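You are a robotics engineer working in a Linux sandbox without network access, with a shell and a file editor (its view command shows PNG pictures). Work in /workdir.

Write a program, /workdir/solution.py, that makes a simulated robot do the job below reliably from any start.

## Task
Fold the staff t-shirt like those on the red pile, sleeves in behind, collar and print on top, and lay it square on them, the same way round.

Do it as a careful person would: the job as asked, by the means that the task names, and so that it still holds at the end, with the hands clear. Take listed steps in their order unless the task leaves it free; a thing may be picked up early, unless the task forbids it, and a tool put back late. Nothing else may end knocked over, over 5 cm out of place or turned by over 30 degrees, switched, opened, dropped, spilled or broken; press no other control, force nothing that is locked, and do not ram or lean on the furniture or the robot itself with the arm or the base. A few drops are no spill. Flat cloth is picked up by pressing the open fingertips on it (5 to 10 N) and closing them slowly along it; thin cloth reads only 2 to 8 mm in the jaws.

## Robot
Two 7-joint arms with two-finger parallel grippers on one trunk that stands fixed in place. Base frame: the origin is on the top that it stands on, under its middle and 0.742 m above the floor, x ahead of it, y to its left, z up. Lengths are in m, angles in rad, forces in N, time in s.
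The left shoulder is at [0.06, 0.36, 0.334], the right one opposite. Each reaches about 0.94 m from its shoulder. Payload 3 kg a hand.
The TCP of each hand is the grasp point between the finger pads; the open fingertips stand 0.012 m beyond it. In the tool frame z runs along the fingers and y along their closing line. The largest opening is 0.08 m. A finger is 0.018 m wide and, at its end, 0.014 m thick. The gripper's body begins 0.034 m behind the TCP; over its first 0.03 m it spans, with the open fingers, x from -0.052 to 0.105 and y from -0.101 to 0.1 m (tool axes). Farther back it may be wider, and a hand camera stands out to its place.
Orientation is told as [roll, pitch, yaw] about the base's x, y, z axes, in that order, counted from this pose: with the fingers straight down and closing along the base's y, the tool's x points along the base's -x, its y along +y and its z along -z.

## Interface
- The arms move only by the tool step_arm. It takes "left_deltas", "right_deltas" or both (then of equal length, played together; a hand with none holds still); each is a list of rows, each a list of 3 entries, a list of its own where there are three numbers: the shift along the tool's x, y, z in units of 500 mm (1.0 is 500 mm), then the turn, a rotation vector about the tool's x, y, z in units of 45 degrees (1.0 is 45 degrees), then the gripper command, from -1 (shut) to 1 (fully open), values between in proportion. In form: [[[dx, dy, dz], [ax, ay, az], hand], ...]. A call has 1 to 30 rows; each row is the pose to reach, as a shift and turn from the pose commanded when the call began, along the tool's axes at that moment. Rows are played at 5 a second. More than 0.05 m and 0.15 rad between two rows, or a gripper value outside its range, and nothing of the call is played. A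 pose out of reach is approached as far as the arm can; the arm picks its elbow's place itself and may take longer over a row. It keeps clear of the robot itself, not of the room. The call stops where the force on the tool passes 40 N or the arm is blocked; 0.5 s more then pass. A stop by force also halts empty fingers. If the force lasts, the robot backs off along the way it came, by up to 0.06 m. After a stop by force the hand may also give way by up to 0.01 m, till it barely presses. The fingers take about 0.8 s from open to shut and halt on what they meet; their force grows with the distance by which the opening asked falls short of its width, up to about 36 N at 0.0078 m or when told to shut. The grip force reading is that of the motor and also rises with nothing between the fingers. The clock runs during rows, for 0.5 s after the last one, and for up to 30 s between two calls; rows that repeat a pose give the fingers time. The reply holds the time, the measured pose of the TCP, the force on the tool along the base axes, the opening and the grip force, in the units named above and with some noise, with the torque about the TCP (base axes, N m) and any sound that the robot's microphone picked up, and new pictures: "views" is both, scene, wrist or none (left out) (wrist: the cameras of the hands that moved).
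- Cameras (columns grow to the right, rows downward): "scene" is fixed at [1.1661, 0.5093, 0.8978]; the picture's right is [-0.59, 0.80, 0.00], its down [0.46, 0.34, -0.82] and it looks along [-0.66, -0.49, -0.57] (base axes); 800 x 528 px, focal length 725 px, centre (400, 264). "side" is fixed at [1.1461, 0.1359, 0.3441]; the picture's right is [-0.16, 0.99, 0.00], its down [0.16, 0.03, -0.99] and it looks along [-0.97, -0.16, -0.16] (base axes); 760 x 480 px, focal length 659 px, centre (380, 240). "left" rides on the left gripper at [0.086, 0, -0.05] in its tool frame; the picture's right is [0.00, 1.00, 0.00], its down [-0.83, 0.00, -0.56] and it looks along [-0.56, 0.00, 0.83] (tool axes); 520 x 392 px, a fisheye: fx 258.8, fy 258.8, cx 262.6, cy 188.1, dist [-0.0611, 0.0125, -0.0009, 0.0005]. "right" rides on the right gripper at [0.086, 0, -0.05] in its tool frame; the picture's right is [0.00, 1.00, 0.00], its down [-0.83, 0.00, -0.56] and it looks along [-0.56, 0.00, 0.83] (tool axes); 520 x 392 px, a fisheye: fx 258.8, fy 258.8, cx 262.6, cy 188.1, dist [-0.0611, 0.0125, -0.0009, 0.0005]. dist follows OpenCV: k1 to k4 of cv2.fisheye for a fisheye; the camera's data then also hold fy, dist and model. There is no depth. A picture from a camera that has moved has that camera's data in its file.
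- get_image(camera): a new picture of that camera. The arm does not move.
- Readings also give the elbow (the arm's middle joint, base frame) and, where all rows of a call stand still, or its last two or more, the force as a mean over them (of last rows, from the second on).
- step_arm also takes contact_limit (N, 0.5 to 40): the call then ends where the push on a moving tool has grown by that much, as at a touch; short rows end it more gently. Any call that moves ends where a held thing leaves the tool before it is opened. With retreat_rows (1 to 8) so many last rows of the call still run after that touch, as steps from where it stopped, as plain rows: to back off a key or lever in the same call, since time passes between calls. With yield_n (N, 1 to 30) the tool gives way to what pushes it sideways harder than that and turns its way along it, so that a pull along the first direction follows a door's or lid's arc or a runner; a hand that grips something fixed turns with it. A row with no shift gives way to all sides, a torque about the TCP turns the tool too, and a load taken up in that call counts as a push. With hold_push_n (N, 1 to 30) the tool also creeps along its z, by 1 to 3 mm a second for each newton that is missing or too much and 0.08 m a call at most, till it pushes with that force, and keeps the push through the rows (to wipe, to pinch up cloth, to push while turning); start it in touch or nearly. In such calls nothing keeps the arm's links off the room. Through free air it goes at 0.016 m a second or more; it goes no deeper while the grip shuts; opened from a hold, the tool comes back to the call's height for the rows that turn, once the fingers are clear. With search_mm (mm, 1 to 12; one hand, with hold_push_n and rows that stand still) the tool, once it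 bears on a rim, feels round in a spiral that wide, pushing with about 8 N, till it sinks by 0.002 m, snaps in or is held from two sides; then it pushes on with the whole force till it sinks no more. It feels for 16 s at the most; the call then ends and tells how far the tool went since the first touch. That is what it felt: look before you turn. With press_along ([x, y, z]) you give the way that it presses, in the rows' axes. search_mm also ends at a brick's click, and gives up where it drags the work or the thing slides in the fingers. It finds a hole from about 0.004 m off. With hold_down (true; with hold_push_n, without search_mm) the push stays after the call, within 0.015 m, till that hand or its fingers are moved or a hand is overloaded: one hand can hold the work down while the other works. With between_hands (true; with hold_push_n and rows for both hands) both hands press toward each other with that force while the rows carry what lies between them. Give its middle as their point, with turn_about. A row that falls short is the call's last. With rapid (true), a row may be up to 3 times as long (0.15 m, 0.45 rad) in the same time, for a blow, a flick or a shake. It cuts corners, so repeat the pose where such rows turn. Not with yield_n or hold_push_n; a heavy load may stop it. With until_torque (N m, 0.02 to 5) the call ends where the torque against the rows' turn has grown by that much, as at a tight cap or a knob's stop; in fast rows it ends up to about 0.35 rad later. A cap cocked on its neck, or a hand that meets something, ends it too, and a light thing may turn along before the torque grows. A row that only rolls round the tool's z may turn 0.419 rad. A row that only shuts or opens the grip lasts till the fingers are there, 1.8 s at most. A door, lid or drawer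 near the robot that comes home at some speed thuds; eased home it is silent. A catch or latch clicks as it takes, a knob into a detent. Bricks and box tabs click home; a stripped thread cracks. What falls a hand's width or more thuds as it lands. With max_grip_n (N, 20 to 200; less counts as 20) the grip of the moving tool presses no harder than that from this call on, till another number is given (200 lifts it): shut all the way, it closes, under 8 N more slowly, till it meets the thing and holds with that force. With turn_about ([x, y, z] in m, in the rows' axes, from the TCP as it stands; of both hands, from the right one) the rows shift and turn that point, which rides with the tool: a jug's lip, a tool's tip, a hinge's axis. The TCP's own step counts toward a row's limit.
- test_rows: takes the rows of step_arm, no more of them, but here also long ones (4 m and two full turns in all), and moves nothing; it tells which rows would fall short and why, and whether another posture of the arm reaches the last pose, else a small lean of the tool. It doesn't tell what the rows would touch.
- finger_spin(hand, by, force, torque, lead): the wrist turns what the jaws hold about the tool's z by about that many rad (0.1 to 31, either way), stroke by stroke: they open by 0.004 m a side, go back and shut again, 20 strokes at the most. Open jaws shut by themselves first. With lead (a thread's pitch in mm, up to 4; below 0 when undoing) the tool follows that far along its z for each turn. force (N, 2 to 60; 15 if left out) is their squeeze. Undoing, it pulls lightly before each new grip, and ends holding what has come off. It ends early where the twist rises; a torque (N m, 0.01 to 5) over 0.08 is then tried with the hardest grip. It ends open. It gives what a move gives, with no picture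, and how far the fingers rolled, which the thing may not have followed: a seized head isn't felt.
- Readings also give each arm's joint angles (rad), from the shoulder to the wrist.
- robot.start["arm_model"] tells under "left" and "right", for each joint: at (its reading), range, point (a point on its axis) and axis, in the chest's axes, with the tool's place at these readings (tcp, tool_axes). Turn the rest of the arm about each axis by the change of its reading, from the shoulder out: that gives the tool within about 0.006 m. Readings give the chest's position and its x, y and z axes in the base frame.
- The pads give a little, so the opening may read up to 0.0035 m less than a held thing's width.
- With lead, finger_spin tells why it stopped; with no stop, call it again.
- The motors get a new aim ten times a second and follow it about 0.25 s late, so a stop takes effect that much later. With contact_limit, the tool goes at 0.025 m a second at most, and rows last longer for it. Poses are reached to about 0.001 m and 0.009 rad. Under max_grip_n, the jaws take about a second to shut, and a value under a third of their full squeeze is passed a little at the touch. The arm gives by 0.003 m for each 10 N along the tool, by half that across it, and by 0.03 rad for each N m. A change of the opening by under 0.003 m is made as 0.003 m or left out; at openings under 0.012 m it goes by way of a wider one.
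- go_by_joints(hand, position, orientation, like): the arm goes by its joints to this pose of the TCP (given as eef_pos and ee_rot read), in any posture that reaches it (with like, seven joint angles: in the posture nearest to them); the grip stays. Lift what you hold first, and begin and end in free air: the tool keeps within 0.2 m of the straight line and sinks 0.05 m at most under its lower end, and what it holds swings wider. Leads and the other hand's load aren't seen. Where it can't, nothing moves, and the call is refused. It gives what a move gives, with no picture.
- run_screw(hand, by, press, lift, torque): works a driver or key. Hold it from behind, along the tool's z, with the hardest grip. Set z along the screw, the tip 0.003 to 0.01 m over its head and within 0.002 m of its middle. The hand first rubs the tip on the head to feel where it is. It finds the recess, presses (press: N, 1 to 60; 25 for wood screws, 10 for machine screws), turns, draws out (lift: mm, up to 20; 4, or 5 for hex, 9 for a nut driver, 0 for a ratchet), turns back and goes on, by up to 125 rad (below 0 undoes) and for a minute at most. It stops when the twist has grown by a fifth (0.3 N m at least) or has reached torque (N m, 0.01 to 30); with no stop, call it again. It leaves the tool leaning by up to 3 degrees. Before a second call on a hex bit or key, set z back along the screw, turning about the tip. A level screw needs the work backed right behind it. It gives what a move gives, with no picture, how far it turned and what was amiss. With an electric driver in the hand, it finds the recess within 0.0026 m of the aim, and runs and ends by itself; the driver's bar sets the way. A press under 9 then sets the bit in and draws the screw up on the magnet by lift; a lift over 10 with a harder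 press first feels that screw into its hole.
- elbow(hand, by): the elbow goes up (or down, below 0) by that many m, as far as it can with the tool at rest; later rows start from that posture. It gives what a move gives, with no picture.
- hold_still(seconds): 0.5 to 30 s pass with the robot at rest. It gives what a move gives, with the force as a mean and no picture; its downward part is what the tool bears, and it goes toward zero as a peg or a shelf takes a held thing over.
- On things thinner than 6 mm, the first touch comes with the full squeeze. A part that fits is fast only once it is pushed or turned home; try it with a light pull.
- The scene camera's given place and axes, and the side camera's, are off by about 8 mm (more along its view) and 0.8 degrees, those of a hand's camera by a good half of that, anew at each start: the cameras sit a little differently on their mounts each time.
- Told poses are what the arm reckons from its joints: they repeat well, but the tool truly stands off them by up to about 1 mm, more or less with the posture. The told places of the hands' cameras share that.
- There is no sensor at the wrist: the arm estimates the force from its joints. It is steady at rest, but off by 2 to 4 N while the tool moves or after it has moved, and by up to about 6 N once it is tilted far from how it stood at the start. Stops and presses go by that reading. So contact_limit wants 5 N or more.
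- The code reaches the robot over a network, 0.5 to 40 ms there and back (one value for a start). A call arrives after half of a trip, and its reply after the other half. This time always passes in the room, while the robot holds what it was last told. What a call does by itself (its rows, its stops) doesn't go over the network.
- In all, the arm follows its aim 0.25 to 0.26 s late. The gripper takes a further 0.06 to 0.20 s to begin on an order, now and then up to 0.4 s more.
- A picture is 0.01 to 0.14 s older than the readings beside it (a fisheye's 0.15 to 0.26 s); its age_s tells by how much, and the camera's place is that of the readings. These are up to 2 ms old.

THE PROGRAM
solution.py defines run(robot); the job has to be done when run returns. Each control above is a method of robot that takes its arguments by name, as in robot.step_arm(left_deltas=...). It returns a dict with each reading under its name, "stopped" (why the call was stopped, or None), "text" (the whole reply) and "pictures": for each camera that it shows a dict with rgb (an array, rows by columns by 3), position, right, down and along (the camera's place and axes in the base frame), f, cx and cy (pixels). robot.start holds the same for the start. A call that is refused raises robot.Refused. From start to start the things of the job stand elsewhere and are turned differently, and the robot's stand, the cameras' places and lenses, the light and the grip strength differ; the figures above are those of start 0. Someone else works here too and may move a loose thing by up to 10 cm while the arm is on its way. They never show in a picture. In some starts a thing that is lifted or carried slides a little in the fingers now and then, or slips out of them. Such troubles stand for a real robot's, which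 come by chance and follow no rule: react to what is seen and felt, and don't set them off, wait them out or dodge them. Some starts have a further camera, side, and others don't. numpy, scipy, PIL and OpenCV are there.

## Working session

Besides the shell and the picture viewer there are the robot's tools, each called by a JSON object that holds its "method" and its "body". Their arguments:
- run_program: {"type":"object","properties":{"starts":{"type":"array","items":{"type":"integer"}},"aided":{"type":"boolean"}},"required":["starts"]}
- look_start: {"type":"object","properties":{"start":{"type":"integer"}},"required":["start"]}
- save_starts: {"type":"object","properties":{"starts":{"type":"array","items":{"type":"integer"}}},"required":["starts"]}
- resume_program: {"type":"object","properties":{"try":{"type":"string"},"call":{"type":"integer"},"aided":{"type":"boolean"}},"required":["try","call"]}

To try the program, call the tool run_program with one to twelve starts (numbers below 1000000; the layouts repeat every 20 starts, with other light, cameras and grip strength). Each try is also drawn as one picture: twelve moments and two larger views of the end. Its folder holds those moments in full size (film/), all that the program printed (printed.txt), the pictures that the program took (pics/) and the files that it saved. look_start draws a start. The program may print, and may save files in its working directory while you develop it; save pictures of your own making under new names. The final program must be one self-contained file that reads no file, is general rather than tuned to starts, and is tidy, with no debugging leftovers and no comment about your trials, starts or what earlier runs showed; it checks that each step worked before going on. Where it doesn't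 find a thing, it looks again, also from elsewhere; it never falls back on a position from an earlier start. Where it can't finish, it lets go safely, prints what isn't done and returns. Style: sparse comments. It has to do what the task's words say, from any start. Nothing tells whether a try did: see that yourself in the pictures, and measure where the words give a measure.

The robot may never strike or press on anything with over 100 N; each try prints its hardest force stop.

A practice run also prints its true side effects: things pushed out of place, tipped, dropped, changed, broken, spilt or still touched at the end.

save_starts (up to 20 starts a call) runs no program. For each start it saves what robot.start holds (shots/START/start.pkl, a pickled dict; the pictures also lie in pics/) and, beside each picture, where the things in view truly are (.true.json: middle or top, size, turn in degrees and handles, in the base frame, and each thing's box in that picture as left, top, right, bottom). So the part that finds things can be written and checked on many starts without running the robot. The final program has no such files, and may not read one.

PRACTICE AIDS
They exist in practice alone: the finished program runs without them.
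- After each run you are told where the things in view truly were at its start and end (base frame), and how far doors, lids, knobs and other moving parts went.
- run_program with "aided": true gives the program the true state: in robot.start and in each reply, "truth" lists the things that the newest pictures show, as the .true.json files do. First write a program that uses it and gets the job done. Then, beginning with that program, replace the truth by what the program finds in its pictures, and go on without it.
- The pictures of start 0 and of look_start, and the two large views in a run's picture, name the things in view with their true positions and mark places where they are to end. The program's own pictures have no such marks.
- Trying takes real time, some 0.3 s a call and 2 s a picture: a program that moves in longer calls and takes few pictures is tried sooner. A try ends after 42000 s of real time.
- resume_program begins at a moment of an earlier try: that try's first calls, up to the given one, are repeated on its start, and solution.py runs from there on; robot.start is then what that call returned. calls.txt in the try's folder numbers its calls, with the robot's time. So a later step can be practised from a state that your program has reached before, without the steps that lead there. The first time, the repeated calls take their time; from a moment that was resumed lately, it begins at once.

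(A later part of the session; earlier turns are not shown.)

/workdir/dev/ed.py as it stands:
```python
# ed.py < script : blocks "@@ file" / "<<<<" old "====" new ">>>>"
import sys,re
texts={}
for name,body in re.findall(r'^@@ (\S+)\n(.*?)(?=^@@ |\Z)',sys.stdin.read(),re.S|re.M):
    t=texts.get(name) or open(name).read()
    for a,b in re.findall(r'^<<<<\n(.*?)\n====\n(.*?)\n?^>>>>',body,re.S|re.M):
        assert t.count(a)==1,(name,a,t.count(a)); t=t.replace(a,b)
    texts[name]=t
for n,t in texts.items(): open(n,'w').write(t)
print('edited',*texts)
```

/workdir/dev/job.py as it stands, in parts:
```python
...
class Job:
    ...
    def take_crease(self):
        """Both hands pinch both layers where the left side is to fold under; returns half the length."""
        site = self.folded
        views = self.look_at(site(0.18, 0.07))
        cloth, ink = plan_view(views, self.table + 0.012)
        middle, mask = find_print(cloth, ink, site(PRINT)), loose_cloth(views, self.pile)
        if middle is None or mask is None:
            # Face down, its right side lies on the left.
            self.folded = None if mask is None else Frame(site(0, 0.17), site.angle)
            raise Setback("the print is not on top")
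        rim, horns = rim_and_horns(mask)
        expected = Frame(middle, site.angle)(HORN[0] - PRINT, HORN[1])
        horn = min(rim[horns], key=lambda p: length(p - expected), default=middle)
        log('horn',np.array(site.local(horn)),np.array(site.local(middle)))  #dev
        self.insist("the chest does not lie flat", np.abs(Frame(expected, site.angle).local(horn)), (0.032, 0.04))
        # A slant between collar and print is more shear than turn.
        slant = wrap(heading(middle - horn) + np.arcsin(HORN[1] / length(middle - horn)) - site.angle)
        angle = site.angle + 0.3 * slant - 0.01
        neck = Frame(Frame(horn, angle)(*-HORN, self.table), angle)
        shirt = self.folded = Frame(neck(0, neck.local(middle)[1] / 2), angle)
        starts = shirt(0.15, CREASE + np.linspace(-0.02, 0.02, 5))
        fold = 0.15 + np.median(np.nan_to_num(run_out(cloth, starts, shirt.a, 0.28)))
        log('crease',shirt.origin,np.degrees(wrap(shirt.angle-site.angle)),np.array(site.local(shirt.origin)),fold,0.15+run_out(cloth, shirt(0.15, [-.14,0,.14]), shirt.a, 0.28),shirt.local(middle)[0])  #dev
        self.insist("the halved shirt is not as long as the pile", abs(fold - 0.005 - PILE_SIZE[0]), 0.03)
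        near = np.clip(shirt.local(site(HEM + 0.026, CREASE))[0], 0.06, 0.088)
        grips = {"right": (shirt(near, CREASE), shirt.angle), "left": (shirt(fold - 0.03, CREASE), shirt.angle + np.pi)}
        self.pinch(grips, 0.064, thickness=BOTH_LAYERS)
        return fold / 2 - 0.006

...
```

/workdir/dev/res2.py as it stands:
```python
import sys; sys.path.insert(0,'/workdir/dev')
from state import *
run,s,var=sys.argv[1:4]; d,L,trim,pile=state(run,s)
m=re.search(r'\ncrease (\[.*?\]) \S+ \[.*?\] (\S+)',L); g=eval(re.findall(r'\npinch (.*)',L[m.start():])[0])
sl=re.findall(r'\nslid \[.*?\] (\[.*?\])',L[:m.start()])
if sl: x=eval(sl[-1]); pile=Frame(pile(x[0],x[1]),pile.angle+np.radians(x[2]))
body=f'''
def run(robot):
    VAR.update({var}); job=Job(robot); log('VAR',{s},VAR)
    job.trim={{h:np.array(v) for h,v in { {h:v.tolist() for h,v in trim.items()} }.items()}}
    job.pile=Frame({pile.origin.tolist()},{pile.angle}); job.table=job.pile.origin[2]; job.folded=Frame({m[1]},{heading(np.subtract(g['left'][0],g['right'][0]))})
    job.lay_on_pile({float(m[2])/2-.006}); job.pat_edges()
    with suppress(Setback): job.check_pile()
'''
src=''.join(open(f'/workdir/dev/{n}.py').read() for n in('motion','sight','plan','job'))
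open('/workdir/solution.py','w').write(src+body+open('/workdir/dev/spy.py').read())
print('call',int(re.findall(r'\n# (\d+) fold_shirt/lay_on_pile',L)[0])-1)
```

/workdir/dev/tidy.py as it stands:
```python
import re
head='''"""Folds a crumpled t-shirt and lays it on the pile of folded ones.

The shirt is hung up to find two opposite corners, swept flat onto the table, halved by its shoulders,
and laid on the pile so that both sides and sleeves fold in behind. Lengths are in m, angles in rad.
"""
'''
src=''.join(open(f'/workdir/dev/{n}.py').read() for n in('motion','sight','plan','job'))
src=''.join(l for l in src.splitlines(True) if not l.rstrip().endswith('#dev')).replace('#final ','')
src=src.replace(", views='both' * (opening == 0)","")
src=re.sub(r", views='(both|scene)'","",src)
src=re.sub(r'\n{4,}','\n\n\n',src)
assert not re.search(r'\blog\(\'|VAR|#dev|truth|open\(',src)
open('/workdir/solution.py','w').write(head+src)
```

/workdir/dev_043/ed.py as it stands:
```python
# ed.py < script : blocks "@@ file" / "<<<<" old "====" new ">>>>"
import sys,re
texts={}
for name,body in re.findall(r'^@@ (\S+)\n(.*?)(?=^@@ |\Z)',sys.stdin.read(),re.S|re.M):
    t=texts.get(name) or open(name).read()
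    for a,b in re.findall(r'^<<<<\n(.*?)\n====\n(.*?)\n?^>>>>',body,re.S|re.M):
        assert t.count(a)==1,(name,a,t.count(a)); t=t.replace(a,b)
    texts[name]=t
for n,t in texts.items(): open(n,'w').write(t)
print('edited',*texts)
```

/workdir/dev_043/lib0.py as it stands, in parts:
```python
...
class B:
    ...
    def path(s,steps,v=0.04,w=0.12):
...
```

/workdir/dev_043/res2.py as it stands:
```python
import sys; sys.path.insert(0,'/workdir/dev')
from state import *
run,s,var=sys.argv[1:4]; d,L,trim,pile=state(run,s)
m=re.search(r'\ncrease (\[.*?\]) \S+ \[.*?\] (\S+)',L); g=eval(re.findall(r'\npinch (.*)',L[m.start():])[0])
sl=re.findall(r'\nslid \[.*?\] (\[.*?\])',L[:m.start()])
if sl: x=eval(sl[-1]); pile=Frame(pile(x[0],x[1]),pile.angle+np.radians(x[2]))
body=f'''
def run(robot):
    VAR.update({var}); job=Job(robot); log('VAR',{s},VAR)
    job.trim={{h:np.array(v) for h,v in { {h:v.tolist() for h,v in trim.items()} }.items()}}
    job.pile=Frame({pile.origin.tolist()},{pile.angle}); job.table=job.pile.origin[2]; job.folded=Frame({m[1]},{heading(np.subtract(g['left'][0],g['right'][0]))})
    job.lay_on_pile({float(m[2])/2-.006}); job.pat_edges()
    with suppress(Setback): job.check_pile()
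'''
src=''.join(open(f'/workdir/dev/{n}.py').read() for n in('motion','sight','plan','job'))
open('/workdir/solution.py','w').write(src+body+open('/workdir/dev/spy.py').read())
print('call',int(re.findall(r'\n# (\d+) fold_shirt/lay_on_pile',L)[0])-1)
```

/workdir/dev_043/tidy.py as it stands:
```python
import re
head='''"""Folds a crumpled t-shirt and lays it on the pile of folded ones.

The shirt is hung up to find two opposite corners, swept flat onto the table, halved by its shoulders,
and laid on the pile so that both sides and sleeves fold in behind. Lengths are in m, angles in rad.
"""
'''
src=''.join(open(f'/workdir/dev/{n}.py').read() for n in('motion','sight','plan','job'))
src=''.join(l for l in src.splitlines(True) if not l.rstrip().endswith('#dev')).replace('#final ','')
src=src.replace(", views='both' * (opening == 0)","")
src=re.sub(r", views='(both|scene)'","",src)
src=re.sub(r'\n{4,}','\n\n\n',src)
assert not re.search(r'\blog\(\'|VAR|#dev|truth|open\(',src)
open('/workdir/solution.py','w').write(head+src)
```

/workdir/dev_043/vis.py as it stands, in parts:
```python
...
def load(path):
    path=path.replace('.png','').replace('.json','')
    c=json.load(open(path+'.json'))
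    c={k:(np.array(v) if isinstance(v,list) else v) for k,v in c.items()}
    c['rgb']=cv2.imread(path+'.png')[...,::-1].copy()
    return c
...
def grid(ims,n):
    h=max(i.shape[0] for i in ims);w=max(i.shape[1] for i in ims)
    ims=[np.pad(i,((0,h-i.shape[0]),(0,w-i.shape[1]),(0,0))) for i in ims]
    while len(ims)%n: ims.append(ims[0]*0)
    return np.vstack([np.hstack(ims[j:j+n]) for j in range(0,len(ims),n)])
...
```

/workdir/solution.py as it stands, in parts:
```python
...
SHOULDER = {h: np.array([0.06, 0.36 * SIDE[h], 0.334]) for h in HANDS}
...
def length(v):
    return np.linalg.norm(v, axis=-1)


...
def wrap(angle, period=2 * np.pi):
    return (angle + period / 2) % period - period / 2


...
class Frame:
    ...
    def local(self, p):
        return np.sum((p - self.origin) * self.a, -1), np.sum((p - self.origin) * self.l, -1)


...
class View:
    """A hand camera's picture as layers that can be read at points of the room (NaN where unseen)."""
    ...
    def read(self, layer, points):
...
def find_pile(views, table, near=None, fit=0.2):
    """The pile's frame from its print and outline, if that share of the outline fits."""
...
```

View /workdir/v/a.jpg

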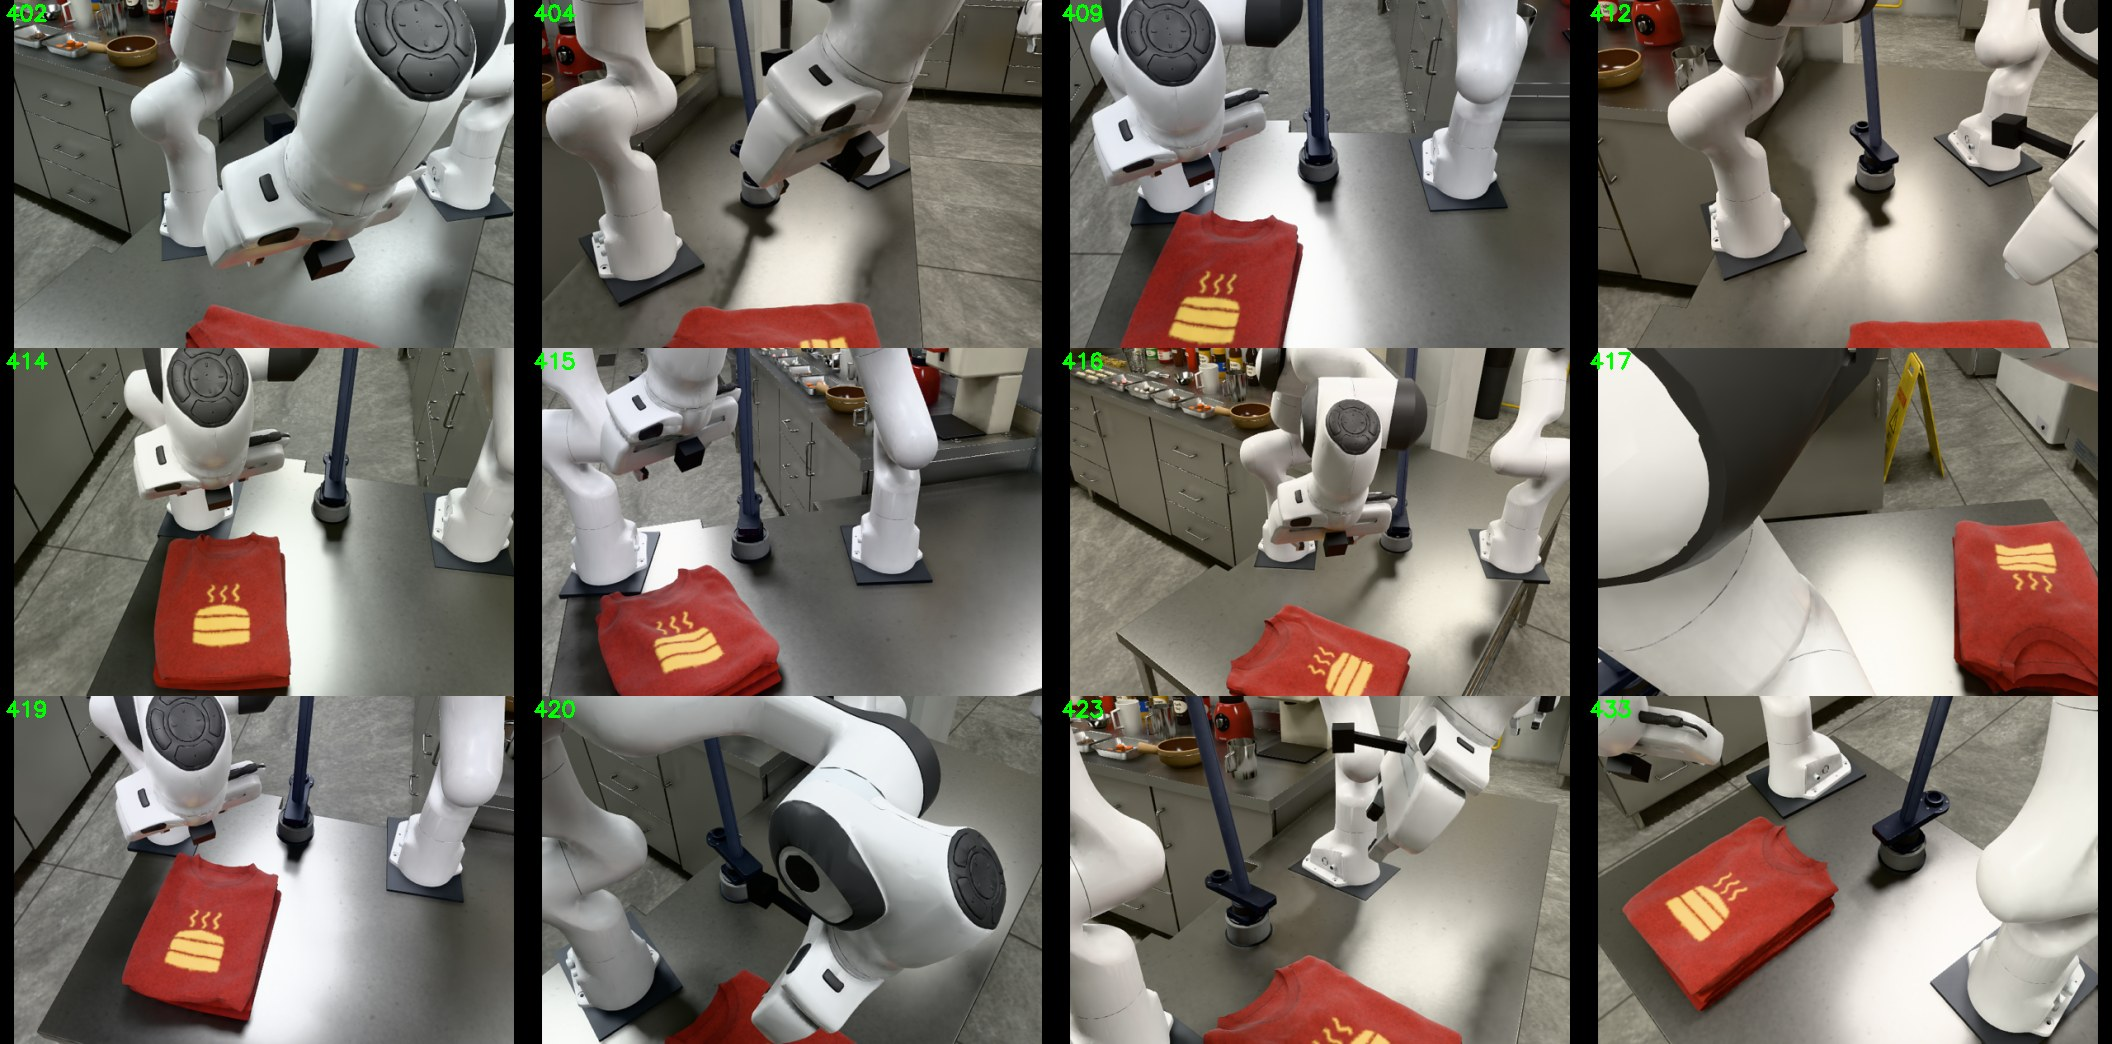

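View /workdir/runs/044_start417/film.png

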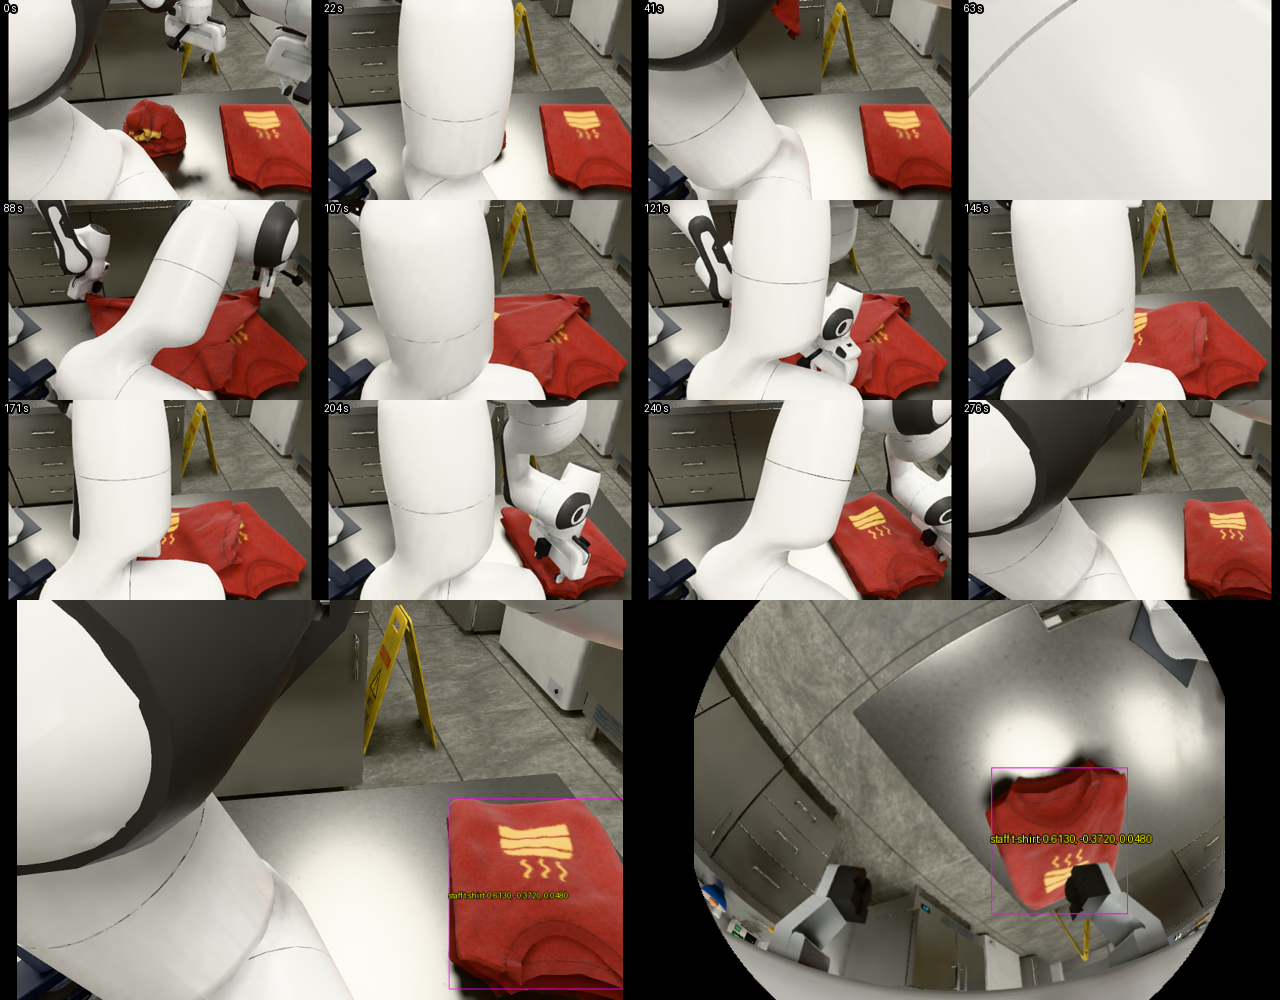

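```bash
cd /workdir && ls runs/044_start415/pics/*.png | xargs -n1 basename | tr '\n' ' '; python3 - <<'E'
import cv2,glob,numpy as np,sys
sys.path.insert(0,'dev'); from vis import grid
d='runs/044_start415'
F=sorted(glob.glob(d+'/film/*')); P=sorted(glob.glob(d+'/pics/*.png'))
ims=[]
for f in F[5:]+P[-7:][:5]:
    im=cv2.imread(f); im=cv2.resize(im,(528,380),interpolation=cv2.INTER_AREA); cv2.putText(im,f.split('/')[-1],(5,40),0,.7,(0,255,0),2); ims.append(im)
cv2.imwrite('v/a.jpg',grid(ims,4),[1,88])
im=cv2.imread(F[-1]); h,w=im.shape[:2]; cv2.imwrite('v/b.jpg',cv2.resize(im[int(h*.55):,:int(w*.55)],None,fx=2.5,fy=2.5,interpolation=cv2.INTER_CUBIC))
E
```

```text
000_left.png 000_right.png 000_scene.png 000_side.png 001_left.png 001_right.png 002_left.png 002_right.png 003_left.png 003_right.png 005_left.png 005_right.png 006_left.png 006_right.png 008_left.png 008_right.png 018_right.png 019_right.png 020_right.png 033_right.png 038_left.png 038_right.png 056_left.png 056_right.png 062_left.png 062_right.png 077_right.png 118_left.png 118_right.png 
```

View /workdir/v/a.jpg

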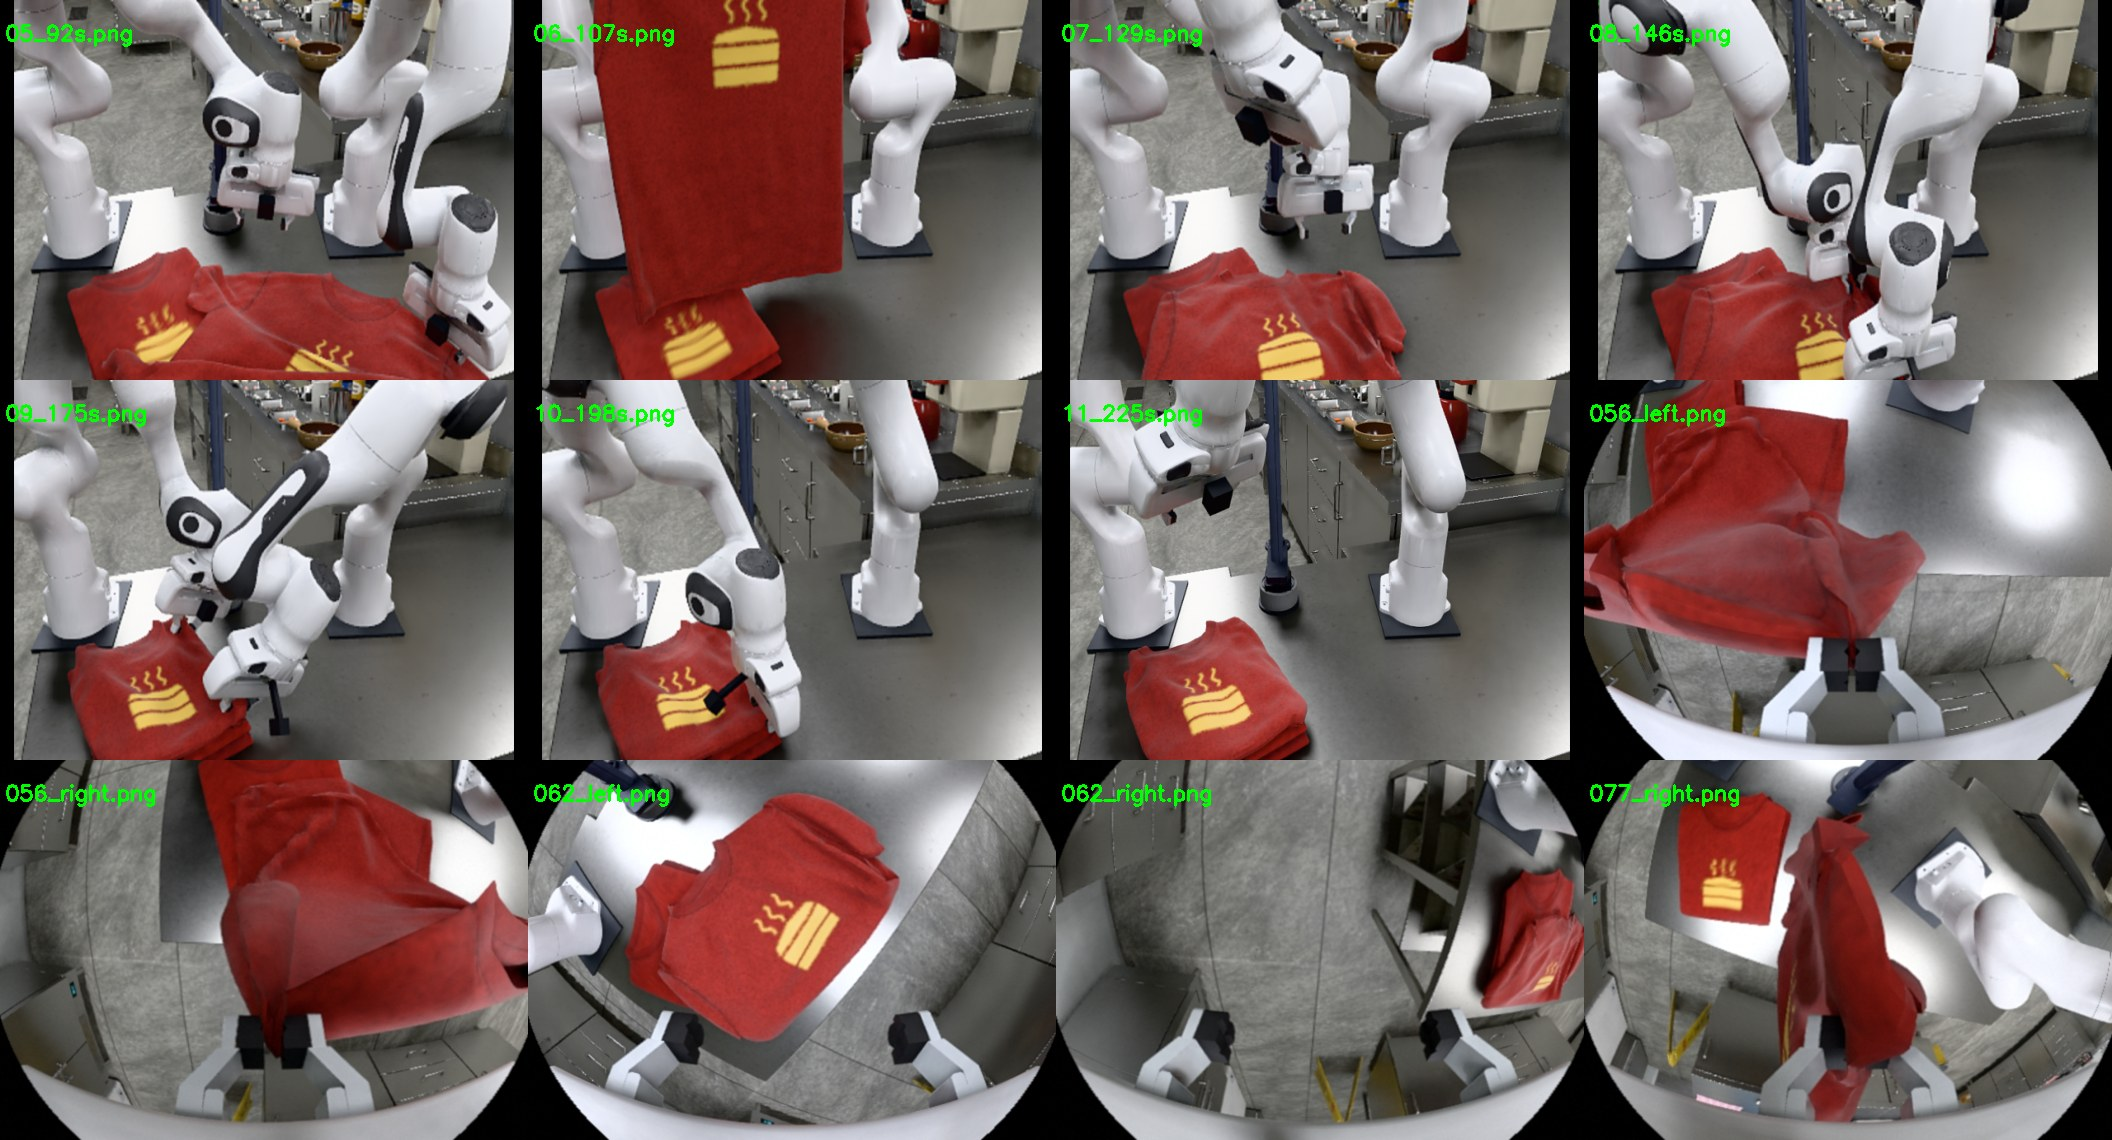

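View /workdir/v/b.jpg

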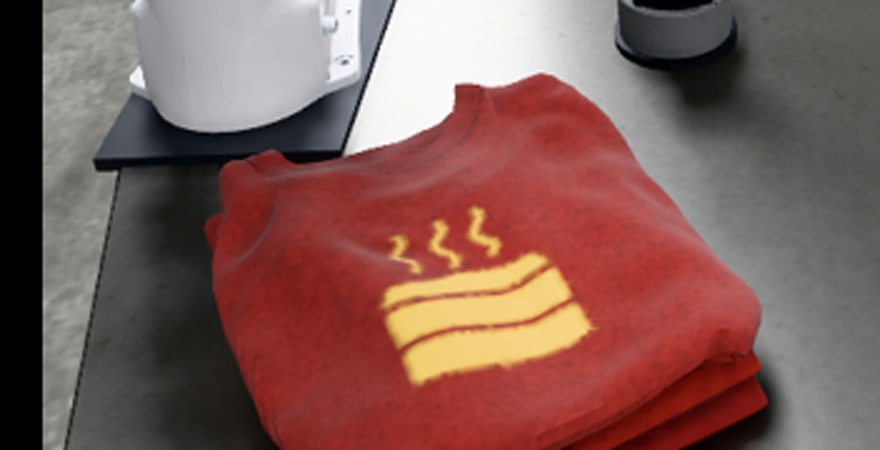

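```bash
cd /workdir && ls runs/044_start423/pics/*.png | xargs -n1 basename | tr '\n' ' '; python3 - <<'E'
import cv2,glob,numpy as np,sys
sys.path.insert(0,'dev'); from vis import grid
d='runs/044_start423'
F=sorted(glob.glob(d+'/film/*')); P=[p for p in sorted(glob.glob(d+'/pics/*.png')) if 15<int(p.split('/')[-1][:3])<65]
ims=[]
for f in (F[2:5]+P)[:12]:
    im=cv2.imread(f); im=cv2.resize(im,(500,360),interpolation=cv2.INTER_AREA); cv2.putText(im,f.split('/')[-1],(5,40),0,.7,(0,255,0),2); ims.append(im)
cv2.imwrite('v/a.jpg',grid(ims,4),[1,85])
E
```

```text
000_left.png 000_right.png 000_scene.png 000_side.png 001_left.png 001_right.png 002_left.png 002_right.png 003_left.png 003_right.png 005_left.png 005_right.png 006_left.png 006_right.png 008_left.png 008_right.png 017_right.png 018_right.png 019_right.png 032_right.png 040_right.png 041_right.png 042_right.png 055_right.png 060_left.png 060_right.png 079_left.png 079_right.png 083_left.png 083_right.png 099_right.png 135_left.png 135_right.png 
```

View /workdir/v/a.jpg

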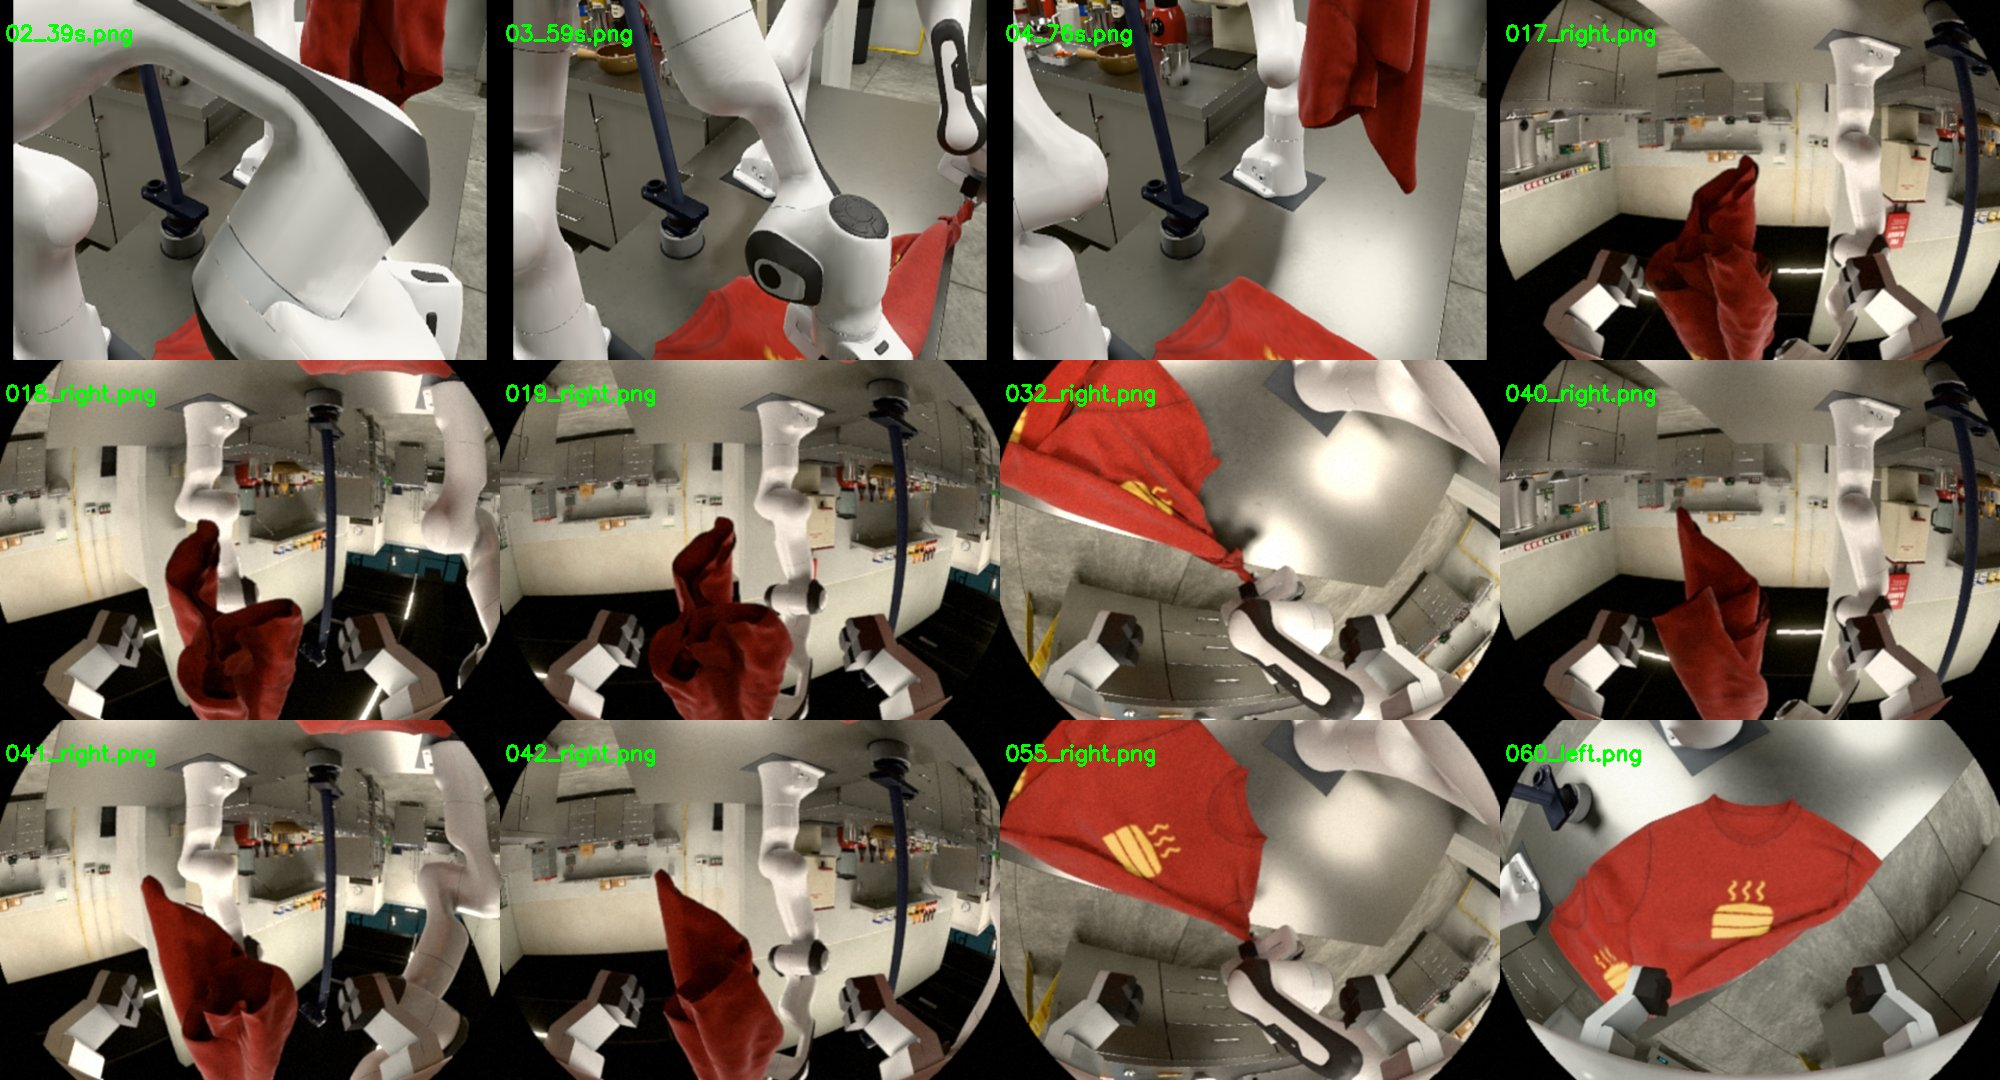

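```bash
cd /workdir && sed -i 's|return fold / 2 - 0.006|return fold / 2 - 0.002|' dev/job.py && sed -i 's|/2-.006|/2-.002|' dev/res2.py && python3 dev/tidy.py && diff solution.py solution_044.py
```

```text
950c950
<         return fold / 2 - 0.002
---
>         return fold / 2 - 0.006
```

{"method": "run_program", "body": {"starts": [501,505,506,507,508,510,511,515,518,523,529,537], "aided": false}}

```text
start 501: the program ran to its end; ended at 223 s after 89 calls; force stops 0; side effects: none; picture: runs/045_start501/film.png
truly, at the start (base frame, m): staff t-shirt middle [0.405, 0.124, 0.039], its own corners (two of the hem, then the upper outer ends) [[0.393, 0.218, 0.0], [0.424, 0.114, -0.003], [0.276, 0.199, 0.007], [0.462, 0.196, -0.004]], the middle of its top edge [0.377, 0.013, 0.0], 12% lying open; folded staff t-shirt middle [0.348, -0.193, 0.024], turned 82.0 degrees; folded staff t-shirt middle [0.355, -0.188, 0.005], turned 79.0 degrees
truly, at the end (base frame, m): staff t-shirt middle [0.36, -0.194, 0.046], its own corners (two of the hem, then the upper outer ends) [[0.235, -0.172, 0.036], [0.249, -0.131, 0.039], [0.3, -0.235, 0.046], [0.306, -0.121, 0.038]], the middle of its top edge [0.182, -0.155, 0.036], 28% lying open; folded staff t-shirt middle [0.348, -0.192, 0.025], turned 82.0 degrees; folded staff t-shirt middle [0.355, -0.187, 0.005], turned 79.0 degrees

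start 505: the program ran to its end; ended at 259 s after 99 calls; force stops 0; side effects: none; picture: runs/045_start505/film.png
truly, at the start (base frame, m): staff t-shirt middle [0.421, -0.047, 0.035], its own corners (two of the hem, then the upper outer ends) [[0.351, 0.016, -0.004], [0.443, -0.042, -0.007], [0.274, -0.074, 0.003], [0.418, 0.045, -0.007]], the middle of its top edge [0.472, -0.149, -0.004], 12% lying open; folded staff t-shirt middle [0.56, -0.357, 0.021], turned 132.0 degrees; folded staff t-shirt middle [0.56, -0.349, 0.001], turned 130.0 degrees
truly, at the end (base frame, m): staff t-shirt middle [0.563, -0.351, 0.042], its own corners (two of the hem, then the upper outer ends) [[0.48, -0.451, 0.036], [0.44, -0.404, 0.034], [0.544, -0.444, 0.04], [0.482, -0.33, 0.032]], the middle of its top edge [0.432, -0.47, 0.033], 28% lying open

start 506: the program ran to its end; ended at 261 s after 113 calls; force stops 0; side effects: none; picture: runs/045_start506/film.png
truly, at the start (base frame, m): staff t-shirt middle [0.391, 0.128, 0.041], its own corners (two of the hem, then the upper outer ends) [[0.359, 0.216, 0.002], [0.413, 0.122, -0.001], [0.249, 0.172, 0.009], [0.431, 0.21, -0.002]], the middle of its top edge [0.389, 0.013, 0.002], 12% lying open; folded staff t-shirt middle [0.381, -0.168, 0.027], turned 103.0 degrees; folded staff t-shirt middle [0.385, -0.161, 0.007], turned 100.0 degrees
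truly, at the end (base frame, m): staff t-shirt middle [0.397, -0.16, 0.047], its own corners (two of the hem, then the upper outer ends) [[0.288, -0.182, 0.038], [0.267, -0.152, 0.042], [0.33, -0.231, 0.048], [0.331, -0.106, 0.037]], the middle of its top edge [0.219, -0.202, 0.038], 29% lying open; folded staff t-shirt middle [0.381, -0.168, 0.027], turned 103.0 degrees; folded staff t-shirt middle [0.385, -0.161, 0.007], turned 100.0 degrees
Attempt 1: the shirt did not spread out.

start 507: the program ran to its end; ended at 271 s after 105 calls; force stops 0; side effects: none; picture: runs/045_start507/film.png
truly, at the start (base frame, m): staff t-shirt middle [0.398, -0.067, 0.036], its own corners (two of the hem, then the upper outer ends) [[0.471, -0.126, -0.003], [0.377, -0.073, -0.006], [0.543, -0.032, 0.004], [0.406, -0.158, -0.007]], the middle of its top edge [0.341, 0.033, -0.003], 12% lying open; folded staff t-shirt middle [0.58, -0.358, 0.022], turned 154.0 degrees; folded staff t-shirt middle [0.577, -0.35, 0.002], turned 152.0 degrees
truly, at the end (base frame, m): staff t-shirt middle [0.582, -0.348, 0.043], its own corners (two of the hem, then the upper outer ends) [[0.519, -0.442, 0.036], [0.483, -0.443, 0.036], [0.606, -0.422, 0.047], [0.511, -0.387, 0.033]], the middle of its top edge [0.49, -0.505, 0.033], 29% lying open

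start 508: the program ran to its end; ended at 213 s after 94 calls; force stops 0; side effects: none; picture: runs/045_start508/film.png
truly, at the start (base frame, m): staff t-shirt middle [0.376, 0.064, 0.035], its own corners (two of the hem, then the upper outer ends) [[0.398, -0.028, -0.004], [0.356, 0.072, -0.007], [0.512, 0.002, 0.003], [0.327, -0.013, -0.007]], the middle of its top edge [0.393, 0.177, -0.004], 12% lying open; folded staff t-shirt middle [0.399, -0.299, 0.021], turned 89.0 degrees; folded staff t-shirt middle [0.404, -0.293, 0.001], turned 87.0 degrees
truly, at the end (base frame, m): staff t-shirt middle [0.416, -0.299, 0.043], its own corners (two of the hem, then the upper outer ends) [[0.313, -0.289, 0.032], [0.293, -0.252, 0.036], [0.334, -0.342, 0.047], [0.382, -0.274, 0.041]], the middle of its top edge [0.232, -0.296, 0.034], 29% lying open; folded staff t-shirt middle [0.399, -0.299, 0.021], turned 89.0 degrees; folded staff t-shirt middle [0.404, -0.293, 0.001], turned 87.0 degrees

start 510: the program ran to its end; ended at 260 s after 99 calls; force stops 0; side effects: none; picture: runs/045_start510/film.png
truly, at the start (base frame, m): staff t-shirt middle [0.314, 0.011, 0.038], its own corners (two of the hem, then the upper outer ends) [[0.237, 0.065, -0.001], [0.335, 0.018, -0.004], [0.172, -0.034, 0.006], [0.3, 0.101, -0.004]], the middle of its top edge [0.377, -0.085, -0.001], 12% lying open; folded staff t-shirt middle [0.54, -0.328, 0.024], turned 136.0 degrees; folded staff t-shirt middle [0.539, -0.32, 0.004], turned 134.0 degrees
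truly, at the end (base frame, m): staff t-shirt middle [0.543, -0.322, 0.044], its own corners (two of the hem, then the upper outer ends) [[0.475, -0.418, 0.036], [0.443, -0.384, 0.038], [0.528, -0.415, 0.044], [0.458, -0.318, 0.035]], the middle of its top edge [0.416, -0.454, 0.036], 29% lying open

start 511: the program ran to its end; ended at 224 s after 90 calls; force stops 0; side effects: none; picture: runs/045_start511/film.png
truly, at the start (base frame, m): staff t-shirt middle [0.383, 0.114, 0.043], its own corners (two of the hem, then the upper outer ends) [[0.414, 0.025, 0.004], [0.362, 0.12, 0.001], [0.525, 0.066, 0.011], [0.341, 0.033, 0.0]], the middle of its top edge [0.389, 0.229, 0.004], 12% lying open; folded staff t-shirt middle [0.383, -0.163, 0.029], turned 105.0 degrees; folded staff t-shirt middle [0.387, -0.156, 0.009], turned 102.0 degrees
truly, at the end (base frame, m): staff t-shirt middle [0.393, -0.16, 0.05], its own corners (two of the hem, then the upper outer ends) [[0.276, -0.196, 0.04], [0.269, -0.151, 0.048], [0.337, -0.215, 0.054], [0.315, -0.122, 0.04]], the middle of its top edge [0.218, -0.199, 0.04], 29% lying open; folded staff t-shirt middle [0.383, -0.163, 0.029], turned 104.0 degrees; folded staff t-shirt middle [0.387, -0.155, 0.009], turned 102.0 degrees

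start 515: the program ran to its end; ended at 224 s after 94 calls; force stops 0; side effects: none; picture: runs/045_start515/film.png
truly, at the start (base frame, m): staff t-shirt middle [0.374, 0.199, 0.042], its own corners (two of the hem, then the upper outer ends) [[0.345, 0.288, 0.003], [0.395, 0.192, 0.0], [0.233, 0.248, 0.01], [0.417, 0.28, 0.0]], the middle of its top edge [0.368, 0.084, 0.003], 12% lying open; folded staff t-shirt middle [0.329, -0.141, 0.028], turned 117.0 degrees; folded staff t-shirt middle [0.331, -0.133, 0.008], turned 115.0 degrees
truly, at the end (base frame, m): staff t-shirt middle [0.342, -0.132, 0.049], its own corners (two of the hem, then the upper outer ends) [[0.236, -0.181, 0.039], [0.205, -0.156, 0.044], [0.289, -0.192, 0.05], [0.27, -0.104, 0.039]], the middle of its top edge [0.181, -0.211, 0.04], 29% lying open; folded staff t-shirt middle [0.329, -0.141, 0.028], turned 117.0 degrees; folded staff t-shirt middle [0.331, -0.133, 0.008], turned 115.0 degrees

start 518: the program ran to its end; ended at 257 s after 98 calls; force stops 0; side effects: none; picture: runs/045_start518/film.png
truly, at the start (base frame, m): staff t-shirt middle [0.444, 0.007, 0.041], its own corners (two of the hem, then the upper outer ends) [[0.387, 0.083, 0.002], [0.466, 0.008, -0.002], [0.294, 0.009, 0.008], [0.459, 0.097, -0.002]], the middle of its top edge [0.474, -0.103, 0.002], 12% lying open; folded staff t-shirt middle [0.515, -0.31, 0.026], turned 128.0 degrees; folded staff t-shirt middle [0.516, -0.301, 0.007], turned 126.0 degrees
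truly, at the end (base frame, m): staff t-shirt middle [0.525, -0.297, 0.047], its own corners (two of the hem, then the upper outer ends) [[0.437, -0.354, 0.042], [0.394, -0.335, 0.043], [0.504, -0.386, 0.046], [0.435, -0.287, 0.037]], the middle of its top edge [0.376, -0.414, 0.038], 29% lying open

start 523: the program ran to its end; ended at 213 s after 89 calls; force stops 0; side effects: none; picture: runs/045_start523/film.png
truly, at the start (base frame, m): staff t-shirt middle [0.412, 0.079, 0.035], its own corners (two of the hem, then the upper outer ends) [[0.389, 0.171, -0.004], [0.433, 0.072, -0.007], [0.275, 0.138, 0.003], [0.46, 0.157, -0.008]], the middle of its top edge [0.398, -0.034, -0.004], 12% lying open; folded staff t-shirt middle [0.36, -0.266, 0.02], turned 89.0 degrees; folded staff t-shirt middle [0.365, -0.26, 0.001], turned 86.0 degrees
truly, at the end (base frame, m): staff t-shirt middle [0.376, -0.266, 0.041], its own corners (two of the hem, then the upper outer ends) [[0.267, -0.258, 0.032], [0.25, -0.22, 0.035], [0.313, -0.314, 0.044], [0.321, -0.211, 0.031]], the middle of its top edge [0.193, -0.248, 0.034], 29% lying open; folded staff t-shirt middle [0.36, -0.266, 0.02], turned 89.0 degrees; folded staff t-shirt middle [0.365, -0.26, 0.001], turned 86.0 degrees

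start 529: the program ran to its end; ended at 225 s after 93 calls; force stops 0; side effects: none; picture: runs/045_start529/film.png
truly, at the start (base frame, m): staff t-shirt middle [0.424, 0.104, 0.04], its own corners (two of the hem, then the upper outer ends) [[0.421, 0.198, 0.001], [0.442, 0.092, -0.002], [0.303, 0.192, 0.008], [0.488, 0.169, -0.003]], the middle of its top edge [0.384, -0.004, 0.001], 12% lying open; folded staff t-shirt middle [0.355, -0.214, 0.025], turned 81.0 degrees; folded staff t-shirt middle [0.361, -0.209, 0.006], turned 79.0 degrees
truly, at the end (base frame, m): staff t-shirt middle [0.377, -0.219, 0.047], its own corners (two of the hem, then the upper outer ends) [[0.298, -0.179, 0.037], [0.269, -0.147, 0.041], [0.299, -0.26, 0.054], [0.361, -0.169, 0.036]], the middle of its top edge [0.187, -0.199, 0.037], 29% lying open; folded staff t-shirt middle [0.355, -0.214, 0.025], turned 81.0 degrees; folded staff t-shirt middle [0.361, -0.209, 0.006], turned 79.0 degrees

start 537: the program ran to its end; ended at 262 s after 105 calls; force stops 0; side effects: none; picture: runs/045_start537/film.png
truly, at the start (base frame, m): staff t-shirt middle [0.408, -0.066, 0.039], its own corners (two of the hem, then the upper outer ends) [[0.485, -0.121, 0.0], [0.388, -0.074, -0.003], [0.551, -0.023, 0.007], [0.422, -0.157, -0.004]], the middle of its top edge [0.346, 0.03, 0.0], 12% lying open; folded staff t-shirt middle [0.623, -0.375, 0.025], turned 131.0 degrees; folded staff t-shirt middle [0.623, -0.367, 0.005], turned 129.0 degrees
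truly, at the end (base frame, m): staff t-shirt middle [0.607, -0.38, 0.047], its own corners (two of the hem, then the upper outer ends) [[0.495, -0.451, 0.043], [0.485, -0.402, 0.038], [0.586, -0.405, 0.059], [0.548, -0.37, 0.036]], the middle of its top edge [0.467, -0.497, 0.036], 29% lying open
```

```bash
cd /workdir; cp solution.py solution_045.py; printf '501 .024\n505 .021\n506 .027\n507 .022\n508 .021\n510 .024\n511 .029\n515 .028\n518 .026\n523 .020\n529 .025\n537 .025\n' >> dev/pilez.txt
python3 dev/ed.py <<'E'
@@ dev/ev.py
<<<<
    e1=S.sides
====
    if float(open(d+'/calls.txt').read().split()[-3])>0 and S.length((pile(.147,-.14)-S.SHOULDER['left'])*S.LEVEL)-.918>.025:
        # pushed pile: compare the view before it is put back with the view after it was fetched
        home=pile; end=S.find_pile([V[2]],z)
        for p in R[6:]:
            c=load(p)
            if c['along'][2]<-.8: break
        pile=S.find_pile([S.View(c,trim)],z); k=next(k for k in (-2,-3) if abs(load(R[k])['position'][2]-z-.5)<.012)
        C[2]=load(R[k]); V[2]=S.View(C[2],trim); s+='p'
        print('   pushed',np.round(100*np.array(home.local(pile.origin)),1),round(np.degrees(pile.angle-home.angle)),'back',np.round(100*np.array(home.local(end.origin)),1),round(np.degrees(S.wrap(end.angle-home.angle))))
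    e1=S.sides
>>>>
E
python3 dev/ev.py 044 417 2>&1 | grep -v Warn; python3 dev/ev.py 045 2>&1 | grep -v Warn
```

```text
edited dev/ev.py
Traceback (most recent call last):
  File "/workdir/dev/ev.py", line 24, in <module>
    print('   pushed',np.round(100*np.array(home.local(pile.origin)),1),round(np.degrees(pile.angle-home.angle)),'back',np.round(100*np.array(home.local(end.origin)),1),round(np.degrees(S.wrap(end.angle-home.angle))))
                                                       ^^^^^^^^^^^
AttributeError: 'NoneType' object has no attribute 'origin'
501 pile [13.6 13.6 17.  17.9] beyond L R far collar: max [0.9 0.9 0.5 1. ] median [ 0.4  0.5 -0.1  0.4]
Traceback (most recent call last):
  File "/workdir/dev/ev.py", line 24, in <module>
    print('   pushed',np.round(100*np.array(home.local(pile.origin)),1),round(np.degrees(pile.angle-home.angle)),'back',np.round(100*np.array(home.local(end.origin)),1),round(np.degrees(S.wrap(end.angle-home.angle))))
                                                       ^^^^^^^^^^^
AttributeError: 'NoneType' object has no attribute 'origin'
```

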